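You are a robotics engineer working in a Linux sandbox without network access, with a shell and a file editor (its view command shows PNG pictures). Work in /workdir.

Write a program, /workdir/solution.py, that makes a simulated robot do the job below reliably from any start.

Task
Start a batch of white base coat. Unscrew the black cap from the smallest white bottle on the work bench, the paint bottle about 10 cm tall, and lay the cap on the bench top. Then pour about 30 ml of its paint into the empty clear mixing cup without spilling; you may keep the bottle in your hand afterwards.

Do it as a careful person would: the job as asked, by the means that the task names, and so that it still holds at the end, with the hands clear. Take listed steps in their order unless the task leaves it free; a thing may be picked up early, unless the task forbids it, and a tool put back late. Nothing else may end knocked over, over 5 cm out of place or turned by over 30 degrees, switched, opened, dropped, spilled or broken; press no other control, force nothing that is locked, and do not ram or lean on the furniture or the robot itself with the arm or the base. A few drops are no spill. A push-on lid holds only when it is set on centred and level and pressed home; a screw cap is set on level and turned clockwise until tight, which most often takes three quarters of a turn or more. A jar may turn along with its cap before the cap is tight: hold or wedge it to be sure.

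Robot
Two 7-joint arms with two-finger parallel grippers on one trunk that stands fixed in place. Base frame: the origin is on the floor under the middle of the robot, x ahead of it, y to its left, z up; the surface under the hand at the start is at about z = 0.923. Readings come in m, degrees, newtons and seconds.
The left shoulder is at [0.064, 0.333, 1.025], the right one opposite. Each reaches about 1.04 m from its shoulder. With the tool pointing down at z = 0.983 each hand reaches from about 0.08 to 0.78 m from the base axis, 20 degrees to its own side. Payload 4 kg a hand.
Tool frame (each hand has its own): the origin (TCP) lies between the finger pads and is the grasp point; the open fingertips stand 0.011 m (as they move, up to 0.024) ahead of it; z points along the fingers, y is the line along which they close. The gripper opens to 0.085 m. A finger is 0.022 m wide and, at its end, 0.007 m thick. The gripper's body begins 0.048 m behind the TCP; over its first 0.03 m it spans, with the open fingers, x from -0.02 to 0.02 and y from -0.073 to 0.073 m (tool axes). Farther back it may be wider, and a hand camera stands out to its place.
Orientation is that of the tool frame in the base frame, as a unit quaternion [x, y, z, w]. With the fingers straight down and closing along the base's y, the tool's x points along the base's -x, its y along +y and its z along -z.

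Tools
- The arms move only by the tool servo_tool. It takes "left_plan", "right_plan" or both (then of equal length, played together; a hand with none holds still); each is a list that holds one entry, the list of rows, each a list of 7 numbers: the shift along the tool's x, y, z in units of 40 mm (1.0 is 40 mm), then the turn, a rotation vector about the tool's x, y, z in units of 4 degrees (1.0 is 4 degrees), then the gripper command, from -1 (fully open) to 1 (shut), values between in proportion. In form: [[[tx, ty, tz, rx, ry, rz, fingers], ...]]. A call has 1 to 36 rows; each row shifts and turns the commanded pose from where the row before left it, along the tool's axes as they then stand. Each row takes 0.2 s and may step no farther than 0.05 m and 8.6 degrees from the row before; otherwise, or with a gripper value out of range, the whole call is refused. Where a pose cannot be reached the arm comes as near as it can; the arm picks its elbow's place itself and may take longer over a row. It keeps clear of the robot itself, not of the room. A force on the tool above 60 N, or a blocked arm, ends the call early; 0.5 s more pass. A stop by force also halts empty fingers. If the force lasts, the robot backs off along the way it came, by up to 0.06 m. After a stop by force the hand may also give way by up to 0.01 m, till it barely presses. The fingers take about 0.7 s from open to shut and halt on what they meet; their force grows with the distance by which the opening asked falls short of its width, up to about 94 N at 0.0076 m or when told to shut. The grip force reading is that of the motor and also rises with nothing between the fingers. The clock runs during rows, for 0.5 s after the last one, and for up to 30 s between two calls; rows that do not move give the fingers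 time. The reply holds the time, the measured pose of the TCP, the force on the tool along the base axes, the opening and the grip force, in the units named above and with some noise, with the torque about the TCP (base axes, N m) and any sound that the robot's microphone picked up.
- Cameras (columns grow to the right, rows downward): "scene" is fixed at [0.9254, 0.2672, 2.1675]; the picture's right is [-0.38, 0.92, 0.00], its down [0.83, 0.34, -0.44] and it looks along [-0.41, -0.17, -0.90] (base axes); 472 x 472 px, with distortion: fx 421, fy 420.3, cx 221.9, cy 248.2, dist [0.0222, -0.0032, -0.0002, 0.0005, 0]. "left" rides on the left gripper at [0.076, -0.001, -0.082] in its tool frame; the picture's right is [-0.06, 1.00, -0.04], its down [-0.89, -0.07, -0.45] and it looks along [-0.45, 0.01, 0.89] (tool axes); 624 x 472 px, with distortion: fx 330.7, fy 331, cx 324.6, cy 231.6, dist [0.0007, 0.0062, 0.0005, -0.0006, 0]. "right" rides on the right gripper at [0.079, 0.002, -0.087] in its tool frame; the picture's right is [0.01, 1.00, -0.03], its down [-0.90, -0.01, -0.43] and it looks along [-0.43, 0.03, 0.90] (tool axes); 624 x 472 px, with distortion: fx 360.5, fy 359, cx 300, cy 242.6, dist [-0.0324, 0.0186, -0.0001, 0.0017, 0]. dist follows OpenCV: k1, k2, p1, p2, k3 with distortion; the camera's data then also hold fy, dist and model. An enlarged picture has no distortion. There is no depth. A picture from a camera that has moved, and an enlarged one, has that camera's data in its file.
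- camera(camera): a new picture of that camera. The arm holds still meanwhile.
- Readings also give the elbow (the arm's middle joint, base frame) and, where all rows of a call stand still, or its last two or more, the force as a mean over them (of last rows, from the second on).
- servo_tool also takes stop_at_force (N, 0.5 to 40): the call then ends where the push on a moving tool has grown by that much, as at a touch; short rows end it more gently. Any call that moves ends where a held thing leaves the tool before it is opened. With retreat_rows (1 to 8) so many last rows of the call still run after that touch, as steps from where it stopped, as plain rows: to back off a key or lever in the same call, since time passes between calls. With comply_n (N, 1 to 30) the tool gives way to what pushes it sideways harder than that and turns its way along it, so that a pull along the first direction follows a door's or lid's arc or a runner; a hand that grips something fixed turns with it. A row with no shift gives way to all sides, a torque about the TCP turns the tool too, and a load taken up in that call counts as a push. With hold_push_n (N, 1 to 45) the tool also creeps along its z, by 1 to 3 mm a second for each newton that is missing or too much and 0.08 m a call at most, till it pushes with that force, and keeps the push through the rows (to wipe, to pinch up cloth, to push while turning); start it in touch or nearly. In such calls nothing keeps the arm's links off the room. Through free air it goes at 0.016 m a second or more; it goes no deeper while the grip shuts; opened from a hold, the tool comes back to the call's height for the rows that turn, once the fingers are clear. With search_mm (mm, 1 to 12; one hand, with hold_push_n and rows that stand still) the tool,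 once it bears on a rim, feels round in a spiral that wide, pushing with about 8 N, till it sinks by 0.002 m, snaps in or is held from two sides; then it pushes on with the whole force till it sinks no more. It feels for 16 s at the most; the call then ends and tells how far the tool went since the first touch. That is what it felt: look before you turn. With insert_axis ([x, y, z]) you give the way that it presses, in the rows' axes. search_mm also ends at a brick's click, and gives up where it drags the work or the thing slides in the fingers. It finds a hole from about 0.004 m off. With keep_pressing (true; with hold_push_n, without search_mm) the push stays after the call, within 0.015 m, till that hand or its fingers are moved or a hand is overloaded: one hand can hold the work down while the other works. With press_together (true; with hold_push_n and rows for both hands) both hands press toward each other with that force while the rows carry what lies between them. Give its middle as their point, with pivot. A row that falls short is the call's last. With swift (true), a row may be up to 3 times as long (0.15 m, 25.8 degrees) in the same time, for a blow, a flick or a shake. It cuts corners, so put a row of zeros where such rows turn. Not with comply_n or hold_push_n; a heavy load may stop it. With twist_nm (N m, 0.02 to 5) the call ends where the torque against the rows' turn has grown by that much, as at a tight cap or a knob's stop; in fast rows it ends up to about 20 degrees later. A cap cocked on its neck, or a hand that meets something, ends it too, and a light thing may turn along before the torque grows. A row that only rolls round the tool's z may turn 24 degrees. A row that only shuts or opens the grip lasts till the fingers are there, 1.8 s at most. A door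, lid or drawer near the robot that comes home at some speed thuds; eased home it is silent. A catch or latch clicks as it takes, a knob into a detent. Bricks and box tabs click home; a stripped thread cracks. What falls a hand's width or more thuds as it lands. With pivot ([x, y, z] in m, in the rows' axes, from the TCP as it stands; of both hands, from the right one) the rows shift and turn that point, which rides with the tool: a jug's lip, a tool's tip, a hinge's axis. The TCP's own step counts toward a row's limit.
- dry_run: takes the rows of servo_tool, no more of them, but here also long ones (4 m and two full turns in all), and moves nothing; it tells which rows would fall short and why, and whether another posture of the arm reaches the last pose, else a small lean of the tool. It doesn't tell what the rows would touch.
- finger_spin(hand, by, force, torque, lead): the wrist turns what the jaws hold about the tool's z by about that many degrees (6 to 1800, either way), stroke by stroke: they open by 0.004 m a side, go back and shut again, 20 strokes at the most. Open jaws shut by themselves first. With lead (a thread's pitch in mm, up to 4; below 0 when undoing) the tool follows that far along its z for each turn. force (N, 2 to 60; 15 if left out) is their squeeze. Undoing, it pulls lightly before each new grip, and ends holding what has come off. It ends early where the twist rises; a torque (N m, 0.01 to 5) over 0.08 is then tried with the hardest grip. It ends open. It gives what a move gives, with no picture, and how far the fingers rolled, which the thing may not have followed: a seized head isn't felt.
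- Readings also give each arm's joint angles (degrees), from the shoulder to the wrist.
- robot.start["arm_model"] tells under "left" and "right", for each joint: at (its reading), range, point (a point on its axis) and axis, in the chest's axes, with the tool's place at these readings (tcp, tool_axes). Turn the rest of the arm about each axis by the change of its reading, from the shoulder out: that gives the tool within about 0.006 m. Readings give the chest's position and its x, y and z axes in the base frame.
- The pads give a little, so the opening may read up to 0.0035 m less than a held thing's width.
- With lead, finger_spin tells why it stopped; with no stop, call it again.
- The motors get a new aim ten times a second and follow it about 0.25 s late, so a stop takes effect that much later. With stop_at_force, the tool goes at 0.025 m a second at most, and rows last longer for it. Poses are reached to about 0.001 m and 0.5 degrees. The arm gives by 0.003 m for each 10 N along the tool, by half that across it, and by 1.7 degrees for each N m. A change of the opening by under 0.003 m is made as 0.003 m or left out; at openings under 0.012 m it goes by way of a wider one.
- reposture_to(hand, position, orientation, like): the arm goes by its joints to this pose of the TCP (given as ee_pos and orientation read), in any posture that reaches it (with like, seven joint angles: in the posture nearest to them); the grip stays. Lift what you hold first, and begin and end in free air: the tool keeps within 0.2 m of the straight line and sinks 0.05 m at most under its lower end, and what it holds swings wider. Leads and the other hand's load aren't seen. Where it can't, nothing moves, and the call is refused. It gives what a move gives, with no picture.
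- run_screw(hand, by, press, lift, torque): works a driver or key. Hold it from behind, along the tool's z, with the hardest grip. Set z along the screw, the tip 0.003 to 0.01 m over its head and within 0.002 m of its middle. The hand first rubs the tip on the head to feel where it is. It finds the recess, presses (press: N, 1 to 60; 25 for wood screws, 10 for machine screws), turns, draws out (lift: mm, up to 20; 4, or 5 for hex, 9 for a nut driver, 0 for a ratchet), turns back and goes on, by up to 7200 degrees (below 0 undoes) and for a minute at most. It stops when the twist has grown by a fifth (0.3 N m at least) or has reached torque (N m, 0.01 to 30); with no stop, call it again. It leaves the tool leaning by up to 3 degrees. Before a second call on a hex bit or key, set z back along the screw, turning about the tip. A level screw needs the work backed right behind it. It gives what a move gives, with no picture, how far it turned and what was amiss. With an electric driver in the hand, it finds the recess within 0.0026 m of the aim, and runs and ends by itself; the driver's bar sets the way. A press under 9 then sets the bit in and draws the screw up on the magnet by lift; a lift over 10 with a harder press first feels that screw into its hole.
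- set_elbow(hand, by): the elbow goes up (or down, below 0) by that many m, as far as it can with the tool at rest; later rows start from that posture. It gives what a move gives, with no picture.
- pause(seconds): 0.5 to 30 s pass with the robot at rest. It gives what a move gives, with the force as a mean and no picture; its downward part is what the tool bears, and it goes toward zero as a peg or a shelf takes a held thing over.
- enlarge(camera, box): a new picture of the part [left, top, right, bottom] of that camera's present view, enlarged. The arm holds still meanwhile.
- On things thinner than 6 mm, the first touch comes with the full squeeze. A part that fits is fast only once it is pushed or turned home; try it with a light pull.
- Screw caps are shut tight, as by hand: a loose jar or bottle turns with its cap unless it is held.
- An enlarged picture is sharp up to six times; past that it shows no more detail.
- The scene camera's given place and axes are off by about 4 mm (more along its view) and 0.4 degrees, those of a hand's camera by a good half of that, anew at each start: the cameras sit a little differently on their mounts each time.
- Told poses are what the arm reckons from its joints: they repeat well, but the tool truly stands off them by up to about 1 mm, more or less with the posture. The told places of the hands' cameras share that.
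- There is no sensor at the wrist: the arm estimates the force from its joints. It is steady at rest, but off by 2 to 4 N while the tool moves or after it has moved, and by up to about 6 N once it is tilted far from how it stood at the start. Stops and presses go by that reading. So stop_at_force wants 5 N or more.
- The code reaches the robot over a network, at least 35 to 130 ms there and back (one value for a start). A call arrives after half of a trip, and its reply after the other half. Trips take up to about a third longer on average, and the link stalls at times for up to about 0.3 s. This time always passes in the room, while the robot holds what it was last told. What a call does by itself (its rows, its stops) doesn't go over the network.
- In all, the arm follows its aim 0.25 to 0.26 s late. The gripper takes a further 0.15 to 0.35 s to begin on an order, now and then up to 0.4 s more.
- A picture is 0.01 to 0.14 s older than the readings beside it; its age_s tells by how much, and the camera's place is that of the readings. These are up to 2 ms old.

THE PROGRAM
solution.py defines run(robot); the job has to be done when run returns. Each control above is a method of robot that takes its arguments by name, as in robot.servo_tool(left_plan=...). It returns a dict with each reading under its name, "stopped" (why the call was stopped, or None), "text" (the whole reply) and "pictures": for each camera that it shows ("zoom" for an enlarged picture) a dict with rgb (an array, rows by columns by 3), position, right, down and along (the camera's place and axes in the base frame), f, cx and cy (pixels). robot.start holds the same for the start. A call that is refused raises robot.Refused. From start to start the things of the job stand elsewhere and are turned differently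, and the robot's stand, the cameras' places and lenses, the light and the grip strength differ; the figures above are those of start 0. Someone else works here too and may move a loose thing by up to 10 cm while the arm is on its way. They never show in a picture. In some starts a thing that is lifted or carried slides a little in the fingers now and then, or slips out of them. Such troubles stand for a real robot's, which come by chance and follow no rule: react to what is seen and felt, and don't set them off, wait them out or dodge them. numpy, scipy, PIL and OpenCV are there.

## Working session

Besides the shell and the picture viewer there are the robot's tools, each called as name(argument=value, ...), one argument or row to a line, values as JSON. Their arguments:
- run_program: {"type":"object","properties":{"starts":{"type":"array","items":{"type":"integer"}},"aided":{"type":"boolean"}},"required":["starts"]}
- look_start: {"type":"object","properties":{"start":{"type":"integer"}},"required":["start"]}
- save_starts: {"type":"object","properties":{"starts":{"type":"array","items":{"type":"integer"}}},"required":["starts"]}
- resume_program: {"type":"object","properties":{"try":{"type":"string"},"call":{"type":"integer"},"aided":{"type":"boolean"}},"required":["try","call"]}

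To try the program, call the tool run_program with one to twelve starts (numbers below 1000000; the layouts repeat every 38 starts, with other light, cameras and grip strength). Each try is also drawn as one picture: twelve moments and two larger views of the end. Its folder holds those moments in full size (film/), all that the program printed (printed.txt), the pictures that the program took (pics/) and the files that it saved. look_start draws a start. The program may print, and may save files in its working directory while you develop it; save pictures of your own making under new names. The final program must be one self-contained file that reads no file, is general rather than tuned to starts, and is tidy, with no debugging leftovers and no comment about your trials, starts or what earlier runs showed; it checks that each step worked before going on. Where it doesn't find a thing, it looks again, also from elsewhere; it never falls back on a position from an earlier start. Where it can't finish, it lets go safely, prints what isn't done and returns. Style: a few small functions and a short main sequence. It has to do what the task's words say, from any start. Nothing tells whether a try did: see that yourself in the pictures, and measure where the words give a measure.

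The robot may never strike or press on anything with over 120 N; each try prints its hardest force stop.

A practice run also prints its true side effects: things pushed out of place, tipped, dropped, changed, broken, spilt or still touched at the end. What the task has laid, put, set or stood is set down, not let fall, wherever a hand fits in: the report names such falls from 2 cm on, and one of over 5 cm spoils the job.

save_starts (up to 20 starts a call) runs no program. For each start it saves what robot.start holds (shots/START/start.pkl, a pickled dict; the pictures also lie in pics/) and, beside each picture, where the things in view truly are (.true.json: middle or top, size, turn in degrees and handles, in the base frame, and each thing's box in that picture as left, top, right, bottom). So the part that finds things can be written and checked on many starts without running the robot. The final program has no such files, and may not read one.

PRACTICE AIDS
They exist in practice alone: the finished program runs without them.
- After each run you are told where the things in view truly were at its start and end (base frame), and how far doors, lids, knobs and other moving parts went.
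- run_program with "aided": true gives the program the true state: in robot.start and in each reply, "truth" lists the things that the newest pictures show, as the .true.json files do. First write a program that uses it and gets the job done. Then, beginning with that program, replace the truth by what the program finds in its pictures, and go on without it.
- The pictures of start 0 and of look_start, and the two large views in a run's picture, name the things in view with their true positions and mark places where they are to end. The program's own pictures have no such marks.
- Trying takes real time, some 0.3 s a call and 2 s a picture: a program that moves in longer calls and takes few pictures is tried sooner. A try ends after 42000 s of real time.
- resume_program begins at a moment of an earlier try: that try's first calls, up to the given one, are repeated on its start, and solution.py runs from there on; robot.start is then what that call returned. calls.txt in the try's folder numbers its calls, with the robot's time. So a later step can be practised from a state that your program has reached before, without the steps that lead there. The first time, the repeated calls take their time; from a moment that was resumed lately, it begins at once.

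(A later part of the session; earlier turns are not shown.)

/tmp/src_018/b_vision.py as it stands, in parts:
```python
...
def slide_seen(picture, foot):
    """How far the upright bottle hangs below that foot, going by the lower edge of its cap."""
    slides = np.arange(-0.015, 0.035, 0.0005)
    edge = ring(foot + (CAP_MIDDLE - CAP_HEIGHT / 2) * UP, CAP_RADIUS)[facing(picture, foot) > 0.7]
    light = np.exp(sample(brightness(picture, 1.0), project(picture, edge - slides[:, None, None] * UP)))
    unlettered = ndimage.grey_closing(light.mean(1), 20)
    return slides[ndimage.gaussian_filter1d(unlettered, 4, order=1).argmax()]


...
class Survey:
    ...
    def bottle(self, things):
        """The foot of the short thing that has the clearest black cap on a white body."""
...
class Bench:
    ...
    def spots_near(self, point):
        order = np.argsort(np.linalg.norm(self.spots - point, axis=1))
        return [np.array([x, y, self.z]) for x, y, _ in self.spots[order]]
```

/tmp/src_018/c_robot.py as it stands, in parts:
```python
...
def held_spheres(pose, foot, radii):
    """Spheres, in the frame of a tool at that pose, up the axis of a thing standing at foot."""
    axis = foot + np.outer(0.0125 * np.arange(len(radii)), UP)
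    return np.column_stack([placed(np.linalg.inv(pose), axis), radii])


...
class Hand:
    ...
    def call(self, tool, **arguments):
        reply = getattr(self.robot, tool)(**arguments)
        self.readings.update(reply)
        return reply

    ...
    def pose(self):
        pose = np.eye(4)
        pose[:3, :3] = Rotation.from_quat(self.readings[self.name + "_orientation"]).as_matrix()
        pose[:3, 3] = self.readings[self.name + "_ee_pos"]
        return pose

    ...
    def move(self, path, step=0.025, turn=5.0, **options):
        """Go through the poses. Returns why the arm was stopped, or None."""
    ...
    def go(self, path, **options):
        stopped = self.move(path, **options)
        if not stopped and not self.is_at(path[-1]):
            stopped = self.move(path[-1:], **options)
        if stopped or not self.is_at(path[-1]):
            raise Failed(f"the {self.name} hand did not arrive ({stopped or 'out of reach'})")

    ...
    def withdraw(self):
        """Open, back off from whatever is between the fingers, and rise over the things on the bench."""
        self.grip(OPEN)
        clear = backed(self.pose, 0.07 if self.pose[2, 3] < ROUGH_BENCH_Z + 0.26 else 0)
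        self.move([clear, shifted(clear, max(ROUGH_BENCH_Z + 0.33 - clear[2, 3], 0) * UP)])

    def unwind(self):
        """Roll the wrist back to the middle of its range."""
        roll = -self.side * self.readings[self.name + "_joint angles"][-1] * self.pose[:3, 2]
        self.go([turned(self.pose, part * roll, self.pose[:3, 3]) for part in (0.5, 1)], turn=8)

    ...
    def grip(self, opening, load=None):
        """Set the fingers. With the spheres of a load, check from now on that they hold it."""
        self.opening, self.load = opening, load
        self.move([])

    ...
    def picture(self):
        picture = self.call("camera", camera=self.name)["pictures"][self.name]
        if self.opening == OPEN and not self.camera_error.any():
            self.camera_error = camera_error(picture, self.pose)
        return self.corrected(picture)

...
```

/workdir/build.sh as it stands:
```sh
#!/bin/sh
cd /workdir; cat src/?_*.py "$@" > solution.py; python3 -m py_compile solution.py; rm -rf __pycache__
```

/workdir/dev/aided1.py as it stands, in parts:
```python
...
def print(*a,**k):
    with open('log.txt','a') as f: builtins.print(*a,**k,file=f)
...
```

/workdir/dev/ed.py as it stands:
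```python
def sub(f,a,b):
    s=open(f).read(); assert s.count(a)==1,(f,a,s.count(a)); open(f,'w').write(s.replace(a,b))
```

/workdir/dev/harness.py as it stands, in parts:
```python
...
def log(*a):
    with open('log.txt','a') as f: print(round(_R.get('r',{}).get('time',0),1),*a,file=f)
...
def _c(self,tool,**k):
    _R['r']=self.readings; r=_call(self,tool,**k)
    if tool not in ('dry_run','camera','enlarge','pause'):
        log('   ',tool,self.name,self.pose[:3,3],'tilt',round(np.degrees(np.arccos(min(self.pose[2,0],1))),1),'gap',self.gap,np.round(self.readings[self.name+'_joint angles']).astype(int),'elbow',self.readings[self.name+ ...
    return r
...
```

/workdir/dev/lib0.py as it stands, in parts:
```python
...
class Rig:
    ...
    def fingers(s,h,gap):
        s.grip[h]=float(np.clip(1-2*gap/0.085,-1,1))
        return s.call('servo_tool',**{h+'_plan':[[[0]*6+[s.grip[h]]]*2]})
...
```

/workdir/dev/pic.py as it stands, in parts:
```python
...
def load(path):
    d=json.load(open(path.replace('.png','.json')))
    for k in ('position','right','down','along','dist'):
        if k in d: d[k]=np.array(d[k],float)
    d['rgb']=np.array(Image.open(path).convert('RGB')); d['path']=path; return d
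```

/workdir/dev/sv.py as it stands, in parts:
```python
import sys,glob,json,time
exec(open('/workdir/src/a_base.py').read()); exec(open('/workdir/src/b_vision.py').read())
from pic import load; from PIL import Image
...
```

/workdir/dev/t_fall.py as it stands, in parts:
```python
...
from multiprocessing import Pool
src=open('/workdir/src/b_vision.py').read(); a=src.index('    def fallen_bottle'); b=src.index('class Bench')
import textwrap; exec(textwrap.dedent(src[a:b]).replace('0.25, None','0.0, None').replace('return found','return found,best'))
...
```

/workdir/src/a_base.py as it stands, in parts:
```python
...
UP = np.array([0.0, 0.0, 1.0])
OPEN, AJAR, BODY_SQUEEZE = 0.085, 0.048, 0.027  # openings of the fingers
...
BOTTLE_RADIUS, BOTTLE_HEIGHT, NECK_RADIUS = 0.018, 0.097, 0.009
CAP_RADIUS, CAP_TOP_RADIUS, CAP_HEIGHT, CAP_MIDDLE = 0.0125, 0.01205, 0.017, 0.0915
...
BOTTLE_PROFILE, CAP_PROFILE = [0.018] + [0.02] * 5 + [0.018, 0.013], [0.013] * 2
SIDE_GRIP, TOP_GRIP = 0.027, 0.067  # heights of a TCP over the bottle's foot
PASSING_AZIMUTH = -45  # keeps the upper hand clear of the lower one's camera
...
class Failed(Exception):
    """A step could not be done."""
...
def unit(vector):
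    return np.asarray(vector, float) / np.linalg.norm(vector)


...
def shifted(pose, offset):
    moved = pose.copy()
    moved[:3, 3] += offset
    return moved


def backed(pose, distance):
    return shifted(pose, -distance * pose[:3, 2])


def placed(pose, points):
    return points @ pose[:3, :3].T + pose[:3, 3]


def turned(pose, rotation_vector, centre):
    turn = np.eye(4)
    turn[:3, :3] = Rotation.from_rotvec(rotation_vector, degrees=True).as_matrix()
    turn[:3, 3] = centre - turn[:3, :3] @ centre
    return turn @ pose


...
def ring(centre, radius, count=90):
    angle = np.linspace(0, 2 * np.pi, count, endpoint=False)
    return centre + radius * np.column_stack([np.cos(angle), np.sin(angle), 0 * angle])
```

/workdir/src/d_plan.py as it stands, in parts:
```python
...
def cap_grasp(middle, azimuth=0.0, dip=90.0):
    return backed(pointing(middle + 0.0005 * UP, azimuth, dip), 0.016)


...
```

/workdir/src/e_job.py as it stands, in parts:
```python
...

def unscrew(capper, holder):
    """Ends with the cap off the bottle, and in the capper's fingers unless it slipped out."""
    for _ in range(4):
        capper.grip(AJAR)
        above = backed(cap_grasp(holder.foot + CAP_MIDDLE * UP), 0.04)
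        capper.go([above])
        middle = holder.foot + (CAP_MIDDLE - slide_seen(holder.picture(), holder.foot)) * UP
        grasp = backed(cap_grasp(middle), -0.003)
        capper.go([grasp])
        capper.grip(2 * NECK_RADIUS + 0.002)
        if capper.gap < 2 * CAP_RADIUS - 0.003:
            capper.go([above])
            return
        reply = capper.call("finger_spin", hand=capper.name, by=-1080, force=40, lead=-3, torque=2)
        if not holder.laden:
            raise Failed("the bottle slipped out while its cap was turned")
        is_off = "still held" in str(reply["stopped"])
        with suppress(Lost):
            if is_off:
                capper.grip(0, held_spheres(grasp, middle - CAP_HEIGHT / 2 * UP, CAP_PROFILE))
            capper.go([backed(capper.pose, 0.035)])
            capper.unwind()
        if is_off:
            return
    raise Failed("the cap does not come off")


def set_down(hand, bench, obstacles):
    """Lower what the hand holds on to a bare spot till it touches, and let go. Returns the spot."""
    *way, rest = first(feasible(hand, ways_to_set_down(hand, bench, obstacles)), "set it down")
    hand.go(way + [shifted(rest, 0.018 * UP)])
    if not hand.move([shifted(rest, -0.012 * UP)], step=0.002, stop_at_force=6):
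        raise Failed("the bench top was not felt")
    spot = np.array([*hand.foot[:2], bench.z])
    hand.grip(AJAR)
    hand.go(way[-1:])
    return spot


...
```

View /tmp/m.png

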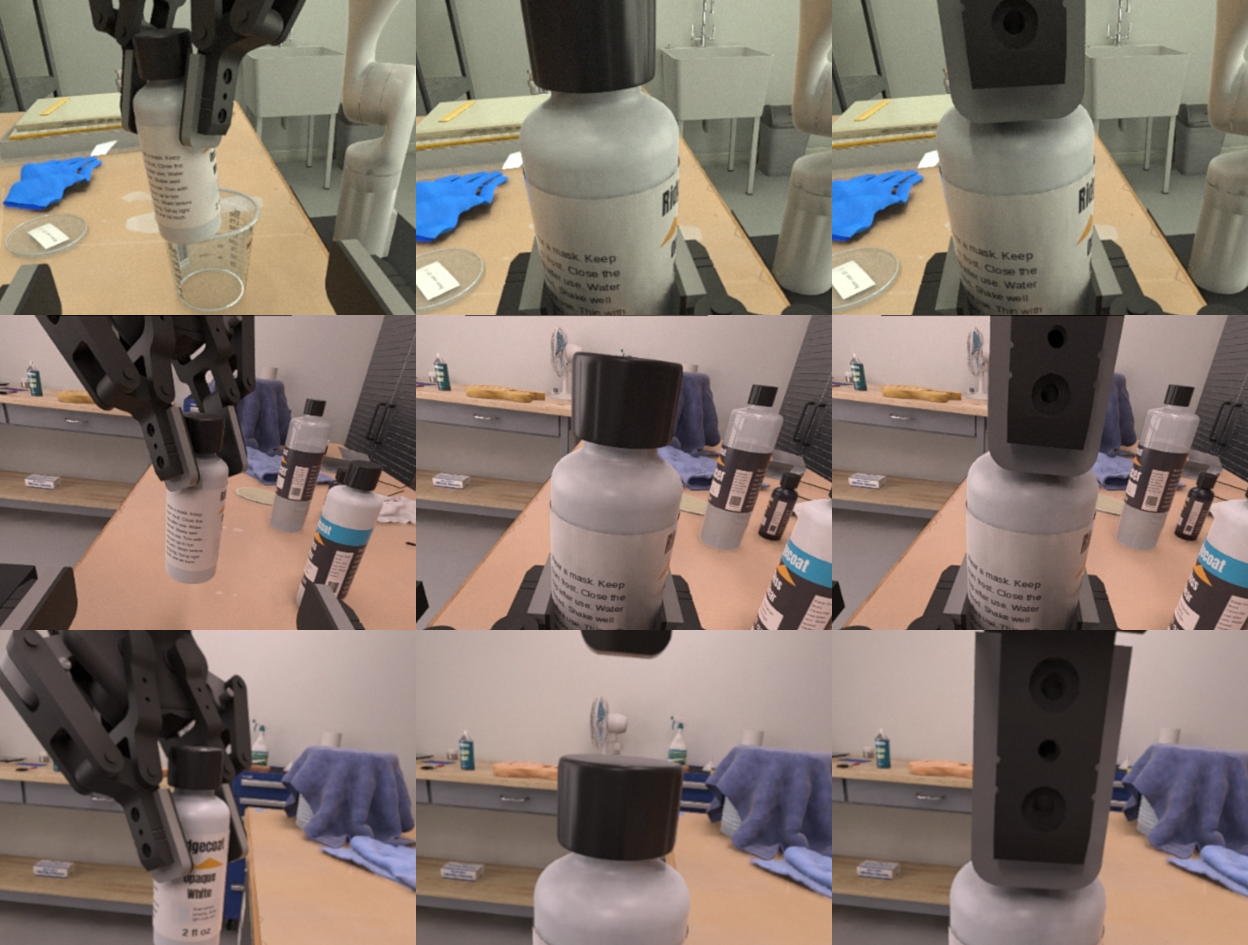

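```bash
cd /workdir && for d in runs/019* runs/020*; do echo -n "$d "; python3 - $d <<'E'
import sys,re,itertools
L=open(sys.argv[1]+'/log.txt').read()
G=[(m[0][0],m[1]) for m in re.findall(r'(left|right) \[.*gap (\S+)',L) if float(m[1])<0.04]
print(' '.join(a+b[3:] for (a,b),_ in itertools.groupby(G))[:150])
E
done; grep -a -A1 "truth" runs/020_start116/log.txt | sed -n '/^7[5-9]/,/^101/p' | cut -c1-160 | head -12;  grep -a  "truth" runs/020_start17/log.txt | sed -n 15,18p | cut -c1-160
```

```text
runs/019_start16 l34 r323 l244 l241 r323 l241 r323
runs/019_start17 r328
runs/019_start18 r336 l321 r24 l324 r24 l324
runs/019_start19 l332 r335 l244 r34 l244 r34
runs/020_start116 l345 r328 l244 r331 l241 r331 r328
runs/020_start126 l339 r32 l243 r323 l243 r323
runs/020_start129 l34 l333 r329 l244 r326 l244 r326
runs/020_start17 r328 l344 r249 r244 r241 l325 r241 l325
75.7   truth [('white pa', [0.636, 0.061, 0.969], 0), ('mixing c', [0.808, -0.044, 0.961], 0)]
75.7 fit_cap (array([0.636 , 0.0597, 1.0139]), 1.0)
--
77.1   truth [('white pa', [0.636, 0.061, 0.969], 0), ('mixing c', [0.808, -0.044, 0.961], 0)]
77.1 fit_cap (array([0.6359, 0.0603, 1.0126]), 1.0)
--
89.2   truth [('white pa', [0.501, 0.059, 1.078], 1), ('mixing c', [0.808, -0.044, 0.961], 0)]
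89.2 slide_seen 0.024500000000000036
--
100.2   truth [('white pa', [0.502, 0.059, 1.077], 1), ('mixing c', [0.808, -0.044, 0.961], 0)]
100.2 slide_seen -0.0014999999999999875
--
76.0   truth [('white pa', [0.366, -0.123, 0.978], 0), ('mixing c', [0.361, -0.028, 0.971], 0)]
77.6   truth [('white pa', [0.366, -0.123, 0.978], 0), ('mixing c', [0.361, -0.028, 0.971], 0)]
89.3   truth [('white pa', [0.38, 0.06, 1.095], 5), ('mixing c', [0.361, -0.028, 0.971], 0)]
99.8   truth [('white pa', [0.38, 0.06, 1.095], 3), ('mixing c', [0.361, -0.028, 0.971], 0)]
```

```bash
cd /workdir && cat > dev/slides.py <<'E'
import sys,re,glob,numpy as np
for d in sorted(glob.glob('/workdir/runs/'+sys.argv[1]+'*')):
    P={}; out=[]
    for l in open(d+'/log.txt'):
        r=re.search(r'(left|right) \[([^\]]*)\] tilt (\S+) gap (\S+)',l)
        if r: P[r.group(1)]=(np.array(r.group(2).split(),float),float(r.group(4)))
        r=re.search(r"^(\S+) .*'white pa', \[([^\]]*)\], (\w+)",l)
        if r:
            for h,(p,g) in P.items():
                if 0.03<g<0.036: out.append('%d%s:%+d/%s'%(float(r.group(1)),h[0],round(1000*(float(r.group(2).split(',')[2])-p[2])),r.group(3)))
    print(d.split('/')[-1],*out,'end',[(h[0],p[2]) for h,(p,g) in P.items() if 0.03<g<0.036])
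E
python3 dev/slides.py '01[89]'; python3 dev/slides.py 020
```

```text
018_start48 94r:+21/1 159r:+20/0 177r:+18/1 end [('r', np.float64(1.2263))]
018_start49 90l:+20/1 138l:+20/1 154l:+20/1 end [('l', np.float64(1.2306))]
018_start53 98l:+20/1 149l:+20/0 169l:+20/0 end [('l', np.float64(1.2254))]
018_start54 92r:+21/0 157r:+21/0 175r:+22/0 end [('r', np.float64(1.2327))]
018_start55 90l:+21/0 138l:+20/0 157l:+21/1 end [('l', np.float64(1.2411))]
018_start56 91l:+22/1 139l:+21/0 156l:+22/1 end [('l', np.float64(1.2371))]
018_start57 183r:+14/1 247r:+14/0 264r:+11/0 end [('r', np.float64(1.2337))]
018_start77 91l:+21/0 137l:+21/0 155l:+21/1 end [('l', np.float64(1.2383))]
018_start78 91r:+19/1 156r:+19/0 173r:+19/0 end [('r', np.float64(1.2328))]
018_start90 91l:+20/1 137l:+20/1 155l:+18/1 end [('l', np.float64(1.2251))]
019_start16 81l:-19/1 91r:+24/1 156r:+22/0 172r:+18/0 end [('r', np.float64(1.2301))]
019_start17 end []
019_start18 80r:-19/1 91l:+26/1 138l:+25/0 154l:+25/0 end [('l', np.float64(1.2354))]
019_start19 86l:-20/0 97r:+24/0 160r:+24/0 177r:+24/0 end [('r', np.float64(1.23))]
020_start116 89l:-40/1 100r:+23/1 163r:+24/1 180r:+20/1 end [('r', np.float64(1.2327))]
020_start126 94l:-17/0 105r:+23/0 170r:+24/0 184r:+24/0 end [('r', np.float64(1.2274))]
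020_start129 87l:-19/0 99r:+25/0 161r:+22/0 179r:+20/0 end [('r', np.float64(1.2244))]
020_start17 89r:-29/5 99l:+26/3 149l:+20/2 168l:+19/2 end [('l', np.float64(1.2407))]
```

```bash
cd /workdir && python3 - <<'E'
exec(open('dev/ed.py').read())
sub('dev/harness.py',"'elbow',self.readings[self.name+'_elbow'][2],","'elbow',self.readings[self.name+'_elbow'][2],'F',self.readings[self.name+'_grip_force'],[(round(1000*(t['centre'][2]-self.pose[2,3])),t.get('tilt')) for t in r.get('truth',[]) if t['name']=='white paint bottle'],")
open('dev/stop1.py','w').write('''
def lay_cap(capper,holder,bench): raise SystemError('stop')
_run=run
def run(robot):
    try: _run(robot)
    except SystemError: pass
''')
E
./build.sh dev/harness.py dev/stop1.py; sed -n 36,46p runs/020_start116/calls.txt
```

```text
36 71.9 s reposture_to
37 72.0 s dry_run
38 75.7 s servo_tool
39 75.7 s camera
40 77.1 s servo_tool
41 77.2 s camera
42 78.3 s servo_tool
43 79.9 s servo_tool
44 82.1 s servo_tool
45 85.9 s servo_tool
46 89.2 s servo_tool
```

run_program(
  starts=[17,116],
  aided=true,
)

```text
start 17: the program ran to its end; ended at 227 s after 82 calls; force stops 0; side effects: none; picture: runs/021_start17/film.png
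truly, at the start (base frame, m): white paint bottle middle [0.366, -0.123, 0.978], turned -50.0 degrees; work bench top top [0.586, 0.112, 0.93], turned -91.0 degrees; mixing cup middle [0.361, -0.028, 0.971], turned -29.0 degrees; bottle cap middle [0.366, -0.123, 1.022], turned -50.0 degrees; bottle cap middle [0.55, 0.142, 1.089], turned -149.0 degrees; gloss clear bottle middle [0.55, 0.142, 1.013], turned -149.0 degrees; paper slip middle [0.537, -0.146, 0.933], its own corners [[0.51, -0.135, 0.932], [0.543, -0.175, 0.932], [0.565, -0.157, 0.932], [0.532, -0.117, 0.932]], 100% lying open; cup lid middle [0.537, -0.146, 0.933], turned -91.0 degrees; bottle cap middle [0.556, 0.355, 1.126], turned -123.0 degrees; nitrile glove middle [0.567, -0.304, 0.941]; reducer bottle middle [0.556, 0.355, 1.031], turned -123.0 degrees
truly, at the end (base frame, m): white paint bottle middle [0.38, 0.21, 1.104], turned -53.0 degrees; work bench top top [0.586, 0.112, 0.93], turned -91.0 degrees; mixing cup middle [0.361, -0.028, 0.971], turned -29.0 degrees; bottle cap middle [0.55, 0.142, 1.089], turned -149.0 degrees; bottle cap middle [0.336, 0.095, 0.938], turned -53.0 degrees; gloss clear bottle middle [0.55, 0.142, 1.013], turned -149.0 degrees; bottle cap middle [0.556, 0.355, 1.126], turned -123.0 degrees; reducer bottle middle [0.556, 0.355, 1.031], turned -123.0 degrees; bottle cap middle [0.647, 0.393, 1.022], turned -87.0 degrees; candy paint bottle middle [0.647, 0.393, 0.978], turned -87.0 degrees; sanding pad middle [0.602, 0.47, 0.932], turned 10.0 degrees; paper slip middle [0.537, -0.146, 0.933], its own corners [[0.51, -0.135, 0.932], [0.543, -0.175, 0.932], [0.565, -0.157, 0.932], [0.532, -0.117, 0.932]], 100% lying open; cup lid middle [0.537, -0.146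, 0.933], turned -91.0 degrees; cotton swab middle [0.757, 0.271, 0.931], turned -55.0 degrees
Starting over: the right hand did not arrive (out of reach).
Not done: unscrew the cap, lay the cap on the bench, pour the paint; the right hand did not arrive (out of reach).

start 116: the program ran to its end; ended at 235 s after 106 calls; force stops 0; side effects: none; picture: runs/021_start116/film.png
truly, at the start (base frame, m): white paint bottle middle [0.636, 0.061, 0.969], turned 167.0 degrees; work bench top top [0.699, 0.153, 0.92], turned -93.0 degrees; mixing cup middle [0.808, -0.044, 0.961], turned 149.0 degrees; bottle cap middle [0.656, 0.165, 1.079], turned -100.0 degrees; bottle cap middle [0.636, 0.061, 1.012], turned 167.0 degrees; gloss clear bottle middle [0.656, 0.165, 1.003], turned -100.0 degrees; paper slip middle [0.641, -0.103, 0.923], its own corners [[0.615, -0.091, 0.922], [0.646, -0.132, 0.922], [0.668, -0.115, 0.922], [0.637, -0.074, 0.922]], 100% lying open; cup lid middle [0.641, -0.103, 0.923], turned -93.0 degrees; bottle cap middle [0.669, 0.384, 1.116], turned -103.0 degrees; nitrile glove middle [0.665, -0.262, 0.931]; reducer bottle middle [0.669, 0.384, 1.022], turned -103.0 degrees
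truly, at the end (base frame, m): white paint bottle middle [0.501, 0.06, 1.102], turned 97.0 degrees; work bench top top [0.699, 0.153, 0.92], turned -93.0 degrees; mixing cup middle [0.808, -0.044, 0.961], turned 149.0 degrees; bottle cap middle [0.502, 0.059, 1.19], turned 67.0 degrees; bottle cap middle [0.656, 0.165, 1.079], turned -100.0 degrees; gloss clear bottle middle [0.656, 0.165, 1.003], turned -100.0 degrees; paper slip middle [0.641, -0.103, 0.923], its own corners [[0.615, -0.091, 0.922], [0.646, -0.132, 0.922], [0.668, -0.115, 0.922], [0.637, -0.074, 0.922]], 100% lying open; cup lid middle [0.641, -0.103, 0.923], turned -93.0 degrees; bottle cap middle [0.669, 0.384, 1.116], turned -103.0 degrees; reducer bottle middle [0.669, 0.384, 1.022], turned -103.0 degrees; nitrile glove middle [0.665, -0.262, 0.931]; bottle cap middle [0.76, 0.417, 1.012], turned -118.0 degrees
Starting over: the left hand has lost what it held.
```

```bash
cd /workdir && grep -av "  truth" runs/021_start17/log.txt | sed -n '35,$p' | sed 's/  */ /g; s/servo_tool//' | cut -c1-170; echo; grep -av "  truth" runs/021_start116/log.txt | grep -a "gap 0.0[0-3]\|gap 0.0 \|slide" | sed 's/  */ /g; s/servo_tool//' | cut -c1-170
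```

```text
76.3  right [ 0.362 -0.132 1.0297] tilt 75.0 gap 0.0851 [ 14 1 -11 111 -11 57 45] elbow 1.4459 F 0.1 [(-52, 0)] 
76.3 fit_cap (array([ 0.3665, -0.1239, 1.021 ]), 0.9555555555555556)
77.5  right [ 0.3663 -0.1236 0.9972] tilt 75.1 gap 0.0851 [ 15 4 -12 114 -11 51 44] elbow 1.4452 F 0.1 [(-19, 0)] 
80.0  right [ 0.367 -0.1236 0.9968] tilt 75.0 gap 0.0336 [ 15 4 -12 114 -11 50 44] elbow 1.4451 F 51.5 [(-19, 0)] 
82.0  right [ 0.3668 -0.1248 1.0673] tilt 75.0 gap 0.0336 [ 14 0 -12 104 -10 64 43] elbow 1.446 F 51.8 [(-19, 1)] 
85.0  right [0.3804 0.0603 1.1234] tilt 74.6 gap 0.0336 [ 37 16 -20 76 9 73 -12] elbow 1.4291 F 51.7 [(-19, 1)] 
87.5  left [0.3792 0.1607 1.082 ] tilt 0.2 gap 0.0851 [-58 46 -49 123 122 -70 -35] elbow 1.3229 F 0.0 [(22, 1)] 
87.5 slide_seen 0.004000000000000017
89.4  left [0.3819 0.0603 1.0791] tilt 0.3 gap 0.0851 [-44 48 -54 128 105 -56 -24] elbow 1.313 F 0.0 [(25, 1)] 
91.1  left [0.381 0.0604 1.0792] tilt 0.1 gap 0.0339 [-44 47 -54 128 105 -56 -24] elbow 1.3149 F 51.8 [(25, 1)] 
92.5  right [0.3804 0.0599 1.1234] tilt 74.6 gap 0.0484 [ 37 16 -20 76 9 74 -12] elbow 1.4291 F 0.0 [(-19, 1)] 
94.3  right [0.3656 0.0452 1.201 ] tilt 74.6 gap 0.0484 [ 38 14 -21 65 8 87 -11] elbow 1.4331 F 0.0 [(-97, 1)] 
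94.3 hand_over None
95.3  right [0.3658 0.0455 1.2003] tilt 74.7 gap 0.0484 [ 38 14 -21 65 8 87 -11] elbow 1.4331 F 0.1 [(-96, 1)] 
97.9  right [0.3817 0.0602 1.2002] tilt 90.0 gap 0.0484 [ 46 32 -12 36 6 113 -54] elbow 1.3839 F 0.1 [(-96, 1)] 
97.9 slide_seen -0.001999999999999988
99.0  right [0.3808 0.0593 1.1583] tilt 90.2 gap 0.0484 [ 45 29 -12 48 6 104 -54] elbow 1.3941 F 0.0 [(-54, 1)] 
100.5  right [0.3811 0.0598 1.1596] tilt 90.2 gap 0.0244 [ 45 29 -12 48 6 104 -54] elbow 1.3932 F 34.7 [(-56, 1)] 
154.1 finger_spin right [0.3816 0.0613 1.1634] tilt 90.3 gap 0.0361 [ 40 31 -24 46 13 106 40] elbow 1.3881 F 0.1 [(-59, 1)] it turns too hard, or the strokes slip, at abo
155.6  right [0.382 0.0614 1.1987] tilt 90.3 gap 0.0199 [ 42 33 -24 35 14 114 41] elbow 1.3789 F 0.1 [(-95, 1)] 
157.3  right [0.382 0.0613 1.198 ] tilt 90.4 gap 0.0199 [ 45 32 -16 35 10 114 2] elbow 1.381 F 0.1 [(-94, 1)] 
158.9  right [0.3821 0.0611 1.1982] tilt 90.4 gap 0.0479 [ 45 32 -16 35 10 114 2] elbow 1.381 F 0.1 [(-94, 1)] 
161.9  right [0.3809 0.0607 1.2015] tilt 90.0 gap 0.0479 [ 48 31 -6 35 3 113 -52] elbow 1.3849 F 0.1 [(-97, 1)] 
161.9 slide_seen -0.0059999999999999915
163.0  right [0.3812 0.0599 1.1632] tilt 89.9 gap 0.0479 [ 48 29 -6 47 3 104 -52] elbow 1.394 F 0.0 [(-59, 1)] 
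164.8  right [0.381 0.0599 1.1631] tilt 89.9 gap 0.0244 [ 48 28 -6 48 3 104 -52] elbow 1.395 F 30.7 [(-59, 1)] 
203.4 finger_spin right [0.3846 0.0625 1.1723] tilt 90.2 gap 0.0249 [ 28 41 -72 42 44 115 176] elbow 1.3451 F 54.9 [(-68, 4)] it has come off its thread and is still held
204.3  right [0.3846 0.0625 1.1723] tilt 90.2 gap 0.0249 [ 28 41 -72 42 44 115 176] elbow 1.3451 F 55.1 [(-68, 4)] 
205.1  right [0.3834 0.0625 1.1829] tilt 90.3 gap 0.0249 [ 29 42 -76 40 48 118 176] elbow 1.3411 F 6.8 [(-79, 4)] 
205.9  right [0.3832 0.0624 1.185 ] tilt 90.4 gap 0.0244 [ 29 42 -76 39 48 118 176] elbow 1.3421 F 54.2 [(-81, 4)] 
205.9 unscrew RAISED Failed('the right hand did not arrive (out of reach)')
208.5  left [0.3806 0.211 1.0792] tilt 0.2 gap 0.0328 [-62 46 -46 120 128 -77 -37] elbow 1.321 F 45.6 [(25, 4)] 
208.5 choose ways_to_set_down right [{'yaw': 20}, 0.028, True]
211.2  right [0.3407 0.1009 0.9694] tilt 90.6 gap 0.0241 [ 24 49 -70 78 46 84 137] elbow 1.3078 F 54.3 [(135, 4)] 
214.0  right [0.3407 0.1002 0.954 ] tilt 90.6 gap 0.0241 [ 24 49 -70 79 46 82 136] elbow 1.303 F 54.9 [(150, 4)] stopped in row 11 (right hand): the force on the tool cha
215.4  right [0.3407 0.1003 0.954 ] tilt 90.6 gap 0.0479 [ 24 49 -70 79 46 82 136] elbow 1.303 F 0.0 [(150, 4)] 
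216.6  right [0.3389 0.1004 1.0115] tilt 90.3 gap 0.0479 [ 25 46 -71 72 43 89 140] elbow 1.3211 F 0.1 [(93, 4)] 
216.6 set_down [0.3409 0.1003 0.9295]
218.2  right [0.3394 0.1003 1.0116] tilt 90.3 gap 0.0851 [ 25 46 -71 72 43 89 140] elbow 1.3211 F 0.1 [(92, 4)] 
221.1  right [0.3381 0.1004 1.2079] tilt 90.5 gap 0.0851 [ 48 36 -34 30 22 117 163] elbow 1.369 F 0.2 [(-104, 4)] 
222.4  right [0.3508 0.0599 1.212 ] tilt 88.9 gap 0.0851 [ 41 33 -42 36 28 117 175] elbow 1.381 F 0.1 [(-108, 4)] 
223.2  right [0.352 0.0521 1.2121] tilt 88.8 gap 0.0851 [ 38 33 -50 38 32 118 176] elbow 1.38 F 0.1 [(-108, 4)] 
224.2  right [0.3522 0.052 1.2112] tilt 88.7 gap 0.0851 [ 38 33 -50 38 32 118 175] elbow 1.3799 F 0.1 [(-107, 4)] 
225.0  right [0.352 0.0508 1.2132] tilt 89.2 gap 0.0851 [ 37 33 -50 39 32 117 175] elbow 1.3821 F 0.0 [(-109, 4)] 
225.8  right [0.3537 0.0428 1.2129] tilt 89.2 gap 0.0851 [ 34 33 -58 41 36 117 176] elbow 1.3801 F 0.0 [(-109, 4)] 
226.6  right [0.3539 0.0385 1.2119] tilt 89.2 gap 0.0851 [ 32 33 -62 43 38 117 175] elbow 1.3799 F 0.0 [(-108, 4)] 

82.5  left [0.6356 0.0607 0.9874] tilt 60.0 gap 0.0345 [ 33 41 -11 66 39 70 -88] elbow 1.3441 F 26.4 [(-18, 0)] 
84.6  left [0.6353 0.0597 1.0573] tilt 60.0 gap 0.0241 [ 32 39 -13 57 38 79 -82] elbow 1.3531 F 0.1 [(-88, 1)] stopped in row 8 (left hand): the held thing left the tool;
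163.9  left [0.6406 0.0576 0.9881] tilt 60.2 gap 0.0341 [ 31 42 -14 64 41 71 -88] elbow 1.3389 F 21.3 [(-19, 0)] 
166.1  left [0.6407 0.0568 1.0587] tilt 60.2 gap 0.0341 [ 32 40 -14 55 39 80 -82] elbow 1.348 F 20.3 [(-20, 0)] 
169.9  left [0.5004 0.0604 1.1209] tilt 60.1 gap 0.0335 [-14 13 -50 90 4 52 11] elbow 1.4358 F 19.5 [(-20, 0)] 
173.2 slide_seen 0.004500000000000018
176.8  right [0.5007 0.0594 1.0771] tilt 0.1 gap 0.0341 [-22 55 -53 105 101 -47 -33] elbow 1.2678 F 20.6 [(24, 0)] 
183.8 slide_seen -0.001999999999999988
186.7  left [0.5009 0.0595 1.1566] tilt 90.1 gap 0.0244 [ 16 34 -38 44 21 106 -43] elbow 1.375 F 18.2 [(-56, 0)] 
228.6 finger_spin left [0.5014 0.059 1.1669] tilt 90.1 gap 0.0244 [ 33 31 4 43 -2 106 -150] elbow 1.386 F 26.9 [(-65, 0)] it has come off its thread and is still held
229.6  left [0.5014 0.059 1.167 ] tilt 90.1 gap 0.0244 [ 33 31 4 43 -2 106 -150] elbow 1.386 F 26.8 [(-65, 0)] 
230.6  left [0.5011 0.059 1.2026] tilt 90.1 gap 0.0244 [ 33 34 5 30 -3 116 -150] elbow 1.3751 F 27.1 [(-101, 0)] 
235.2  left [0.5011 0.0593 1.2023] tilt 89.8 gap 0.0244 [ 26 35 -18 30 12 116 -6] elbow 1.372 F 26.6 [(-100, 0)] 
```

```bash
cd /workdir && grep -ah "finger_spin" runs/*/log.txt | sed 's/.*elbow [0-9.]* //; s/^F [^]]*\] //' | sort | uniq -c; grep -a "finger_spin" runs/0{13,18,19,20,21}*/log.txt | sed 's/runs.//; s/.log.txt:/ /; s/finger_spin//; s/  */ /g; s/elbow.*come off.*//' | cut -c1-140
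```

```text
     41 it has come off its thread and is still held
      1 it turns too hard, or the strokes slip, at about 1.34 N m
      1 the grip shut on nothing
      2 the twist at the wrist rose to the torque asked for
013_start38 107.8 right [0.4003 0.0394 1.1699] tilt 90.0 gap 0.0243 [ 26 37 -58 45 33 111 164] 
013_start39 109.2 right [ 0.3808 -0.0187 1.1672] tilt 89.8 gap 0.0245 [ 13 29 -62 59 26 105 176] 
013_start40 123.2 left [0.5008 0.0599 1.171 ] tilt 90.5 gap 0.0244 [ 36 31 13 42 -7 107 -158] 
013_start41 121.4 left [ 0.3987 -0.0601 1.163 ] tilt 90.1 gap 0.0244 [ 54 30 12 44 -6 106 -155] 
013_start42 172.1 right [0.4015 0.0591 1.1688] tilt 90.2 gap 0.0245 [ 32 36 -48 41 28 110 157] 
013_start43 107.5 right [ 0.3857 -0.0401 1.1506] tilt 90.4 gap 0.0245 [ 5 29 -69 66 28 101 175] 
013_start44 109.0 right [ 0.381 -0.0001 1.1657] tilt 89.8 gap 0.0244 [ 15 32 -65 57 30 106 172] 
013_start45 108.8 right [ 0.3798 -0.0397 1.1589] tilt 89.8 gap 0.0243 [ 6 28 -67 64 26 102 176] 
013_start46 112.2 right [ 0.3786 -0.1228 1.1714] tilt 89.9 gap 0.0243 [ 8 12 -32 72 6 98 161] 
013_start48 184.7 left [ 0.44 -0.0392 1.1548] tilt 90.2 gap 0.0244 [ 50 32 14 43 -8 105 -160] 
013_start49 97.1 left [ 0.3766 -0.0401 1.1468] tilt 89.7 gap 0.0504 [ 48 25 -3 56 2 99 -78] elbow 1.4072 the twist at the wrist rose to the 
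013_start49 123.0 left [ 0.3759 -0.041 1.1443] tilt 89.7 gap 0.0504 [ 49 25 -2 56 1 99 -80] elbow 1.405 the twist at the wrist rose to the t
013_start49 169.3 left [ 0.3874 -0.0427 1.1425] tilt 89.8 gap 0.0 [ 51 26 4 55 -1 99 -103] elbow 1.403 the grip shut on nothing
013_start50 108.0 right [ 0.501 -0.1002 1.1598] tilt 90.1 gap 0.0244 [ 7 32 -46 49 24 106 157] 
018_start48 141.1 left [ 0.4013 -0.0603 1.1534] tilt 90.8 gap 0.0244 [ 71 34 54 48 -29 107 -162] 
018_start49 120.7 right [0.4022 0.0196 1.1581] tilt 90.1 gap 0.0248 [ 39 27 -13 52 7 102 150] 
018_start53 128.8 right [0.3806 0.0603 1.1596] tilt 90.4 gap 0.0245 [ 37 30 -30 48 15 104 161] 
018_start54 139.9 left [0.3793 0.021 1.1699] tilt 90.4 gap 0.0244 [ 79 24 61 63 -21 104 -175] 
018_start55 120.8 right [0.3807 0.06 1.1787] tilt 90.0 gap 0.0243 [ 45 30 -13 42 7 108 155] 
018_start56 121.4 right [ 0.3787 -0.1014 1.1684] tilt 89.5 gap 0.0244 [ 38 11 4 71 -1 98 155] 
018_start57 229.4 left [ 0.4412 -0.0203 1.1609] tilt 90.5 gap 0.0244 [ 64 35 55 46 -30 109 -165] 
018_start77 120.0 right [ 0.3851 -0.0209 1.1684] tilt 89.6 gap 0.0248 [ 47 19 7 60 -3 101 149] 
018_start78 138.3 left [0.4987 0.0597 1.1674] tilt 90.1 gap 0.0244 [ 53 35 55 44 -30 111 -165] 
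018_start90 120.1 right [0.42 0.0587 1.1506] tilt 89.7 gap 0.0245 [ 46 33 -1 42 0 105 153] 
019_start16 138.7 left [0.3812 0.0204 1.1651] tilt 90.0 gap 0.0244 [ 78 24 60 63 -21 103 -175] 
019_start18 121.0 right [ 0.381 -0.1002 1.1581] tilt 90.3 gap 0.024 [ 40 11 6 74 -2 95 156] 
019_start19 142.3 left [ 0.4193 -0.0416 1.1635] tilt 90.5 gap 0.0244 [ 66 34 51 46 -27 109 -161] 
020_start116 145.3 left [0.5004 0.0597 1.1427] tilt 90.1 gap 0.0244 [ 35 29 7 50 -3 101 -150] 
020_start126 151.7 left [0.5002 0.1199 1.1633] tilt 90.7 gap 0.0243 [ 32 25 12 54 -5 102 -152] 
020_start129 144.1 left [0.3987 0.0571 1.159 ] tilt 90.3 gap 0.0244 [ 39 17 0 66 0 97 -158] 
020_start17 129.9 right [0.378 0.0567 1.1588] tilt 89.5 gap 0.0244 [ 30 34 -50 48 27 107 164] 
021_start116 228.6 left [0.5014 0.059 1.1669] tilt 90.1 gap 0.0244 [ 33 31 4 43 -2 106 -150] 
021_start17 154.1 right [0.3816 0.0613 1.1634] tilt 90.3 gap 0.0361 [ 40 31 -24 46 13 106 40] elbow 1.3881 F 0.1 [(-59, 1)] it turns too har
021_start17 203.4 right [0.3846 0.0625 1.1723] tilt 90.2 gap 0.0249 [ 28 41 -72 42 44 115 176] 
```

```bash
cd /workdir && python3 - <<'E'
exec(open('dev/ed.py').read())
A,B,C,D,E_=['src/'+f for f in ('a_base.py','b_vision.py','c_robot.py','d_plan.py','e_job.py')]
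sub(A,"SIDE_GRIP, TOP_GRIP = 0.027, 0.067","SIDE_GRIP, TOP_GRIP = 0.025, 0.063")
sub(B,"slides = np.arange(-0.015, 0.035, 0.0005)\n    edge = ring(foot + (CAP_MIDDLE - CAP_HEIGHT / 2) * UP, CAP_RADIUS)","slides = np.arange(-0.012, 0.035, 0.0005)\n    edge = ring(foot + (CAP_MIDDLE - 0.01) * UP, CAP_RADIUS)")
s=open(E_).read()
a=s.index('def unscrew'); b=s.index('def set_down')
s=s[:a]+'''def unscrew(capper, holder):
    """Ends with the cap off the bottle, and in the capper's fingers unless it slipped out."""
    def leant(pose):
        """Leaning the bottle towards the robot keeps the capper's wrist off its stop."""
        return turned(pose, [0, -15, 0], upright[:3, 3])

    upright = holder.pose
    above = leant(backed(cap_grasp(holder.foot + CAP_MIDDLE * UP), 0.04))
    capper.go([above])
    for _ in range(4):
        middle = holder.foot + (CAP_MIDDLE - slide_seen(holder.picture(), holder.foot)) * UP
        grasp = backed(cap_grasp(middle), -0.003)
        holder.go([leant(upright)])
        capper.go([leant(grasp)])
        is_off = twist_off(capper)
        with suppress(Lost):
            if is_off:
                capper.grip(0, held_spheres(grasp, middle - CAP_HEIGHT / 2 * UP, CAP_PROFILE))
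            else:
                capper.grip(AJAR)
            capper.move([backed(capper.pose, 0.03)])
            capper.unwind()
            capper.go([above])
        holder.go([upright])
        if is_off:
            return
    raise Failed("the cap does not come off")


'''+s[b:]
a=s.index('def unscrew')
s=s[:a]+'''def twist_off(capper):
    """Turn the cap between the open fingers. Returns whether it is off the bottle."""
    capper.grip(2 * NECK_RADIUS + 0.002)
    if capper.gap < 2 * CAP_RADIUS - 0.003:
        return True
    reply = capper.call("finger_spin", hand=capper.name, by=-1080, force=40, lead=-3, torque=2)
    return "still held" in str(reply["stopped"])


'''+s[a:]
open(E_,'w').write(s)
E
grep -n "def ways_to_set_down" -A8 src/d_plan.py
```

```text
57:def ways_to_set_down(hand, bench, obstacles):
58-    spheres = np.vstack([hand_spheres(AJAR), hand.load])
59-    for spot, yaw in product(bench.spots_near(hand.foot)[:60], (-30, 20, -80)):
60-        rest = shifted(turned(hand.pose, yaw * hand.side * UP, hand.foot), spot - hand.foot)
61-        way = route(hand.pose, shifted(rest, 0.06 * UP), spheres, obstacles) + [rest]
62-        yield clearance([hand.pose, *way], spheres, obstacles), way, way
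63-
64-
65-def ways_to_pour(holder, bench):
```

```bash
cd /workdir && python3 - <<'E'
exec(open('dev/ed.py').read())
A,B,C,D,E_=['src/'+f for f in ('a_base.py','b_vision.py','c_robot.py','d_plan.py','e_job.py')]
s=open(E_).read()
a=s.index('def twist_off'); b=s.index('def set_down')
s=s[:a]+'''def twist_off(capper, cap, above):
    """Turn the cap between the open fingers and rise. Returns whether it is off the bottle."""
    try:
        capper.grip(2 * NECK_RADIUS + 0.002, cap)
        reply = capper.call("finger_spin", hand=capper.name, by=-1080, force=40, lead=-3, torque=2)
        if "still held" in str(reply["stopped"]):
            capper.grip(0, cap)
        else:
            capper.grip(AJAR)
        capper.move([backed(capper.pose, 0.03)])
        capper.unwind()
        capper.go([above])
        return capper.laden
    except Lost:
        capper.withdraw()
        return True


def unscrew(capper, holder):
    """Ends with the cap off the bottle, and in the capper's fingers unless it slipped out."""
    def leant(pose):
        """Leaning the bottle towards the robot keeps the capper's wrist off its stop."""
        return turned(pose, [0, -15, 0], upright[:3, 3])

    upright = holder.pose
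    above = leant(backed(cap_grasp(holder.foot + CAP_MIDDLE * UP), 0.04))
    capper.go([above])
    for _ in range(4):
        middle = holder.foot + (CAP_MIDDLE - slide_seen(holder.picture(), holder.foot)) * UP
        grasp = backed(cap_grasp(middle), -0.003)
        cap = held_spheres(grasp, middle - CAP_HEIGHT / 2 * UP, CAP_PROFILE)
        holder.go([leant(upright)])
        capper.go([leant(grasp)])
        is_off = twist_off(capper, cap, above)
        holder.go([upright])
        if is_off:
            return
    raise Failed("the cap does not come off")


'''+s[b:]
open(E_,'w').write(s)
sub(D,'''    for spot, yaw in product(bench.spots_near(hand.foot)[:60], (-30, 20, -80)):
        rest = shifted(turned(hand.pose, yaw''','''    axis = unit(placed(hand.pose, hand.load[-1, :3]) - hand.foot)
    righted = turned(hand.pose, np.degrees(np.cross(axis, UP)), hand.foot)
    for spot, yaw in product(bench.spots_near(hand.foot)[:60], (-30, 20, -80)):
        rest = shifted(turned(righted, yaw''')
E
./build.sh dev/harness.py
```

```text
(no output)
```

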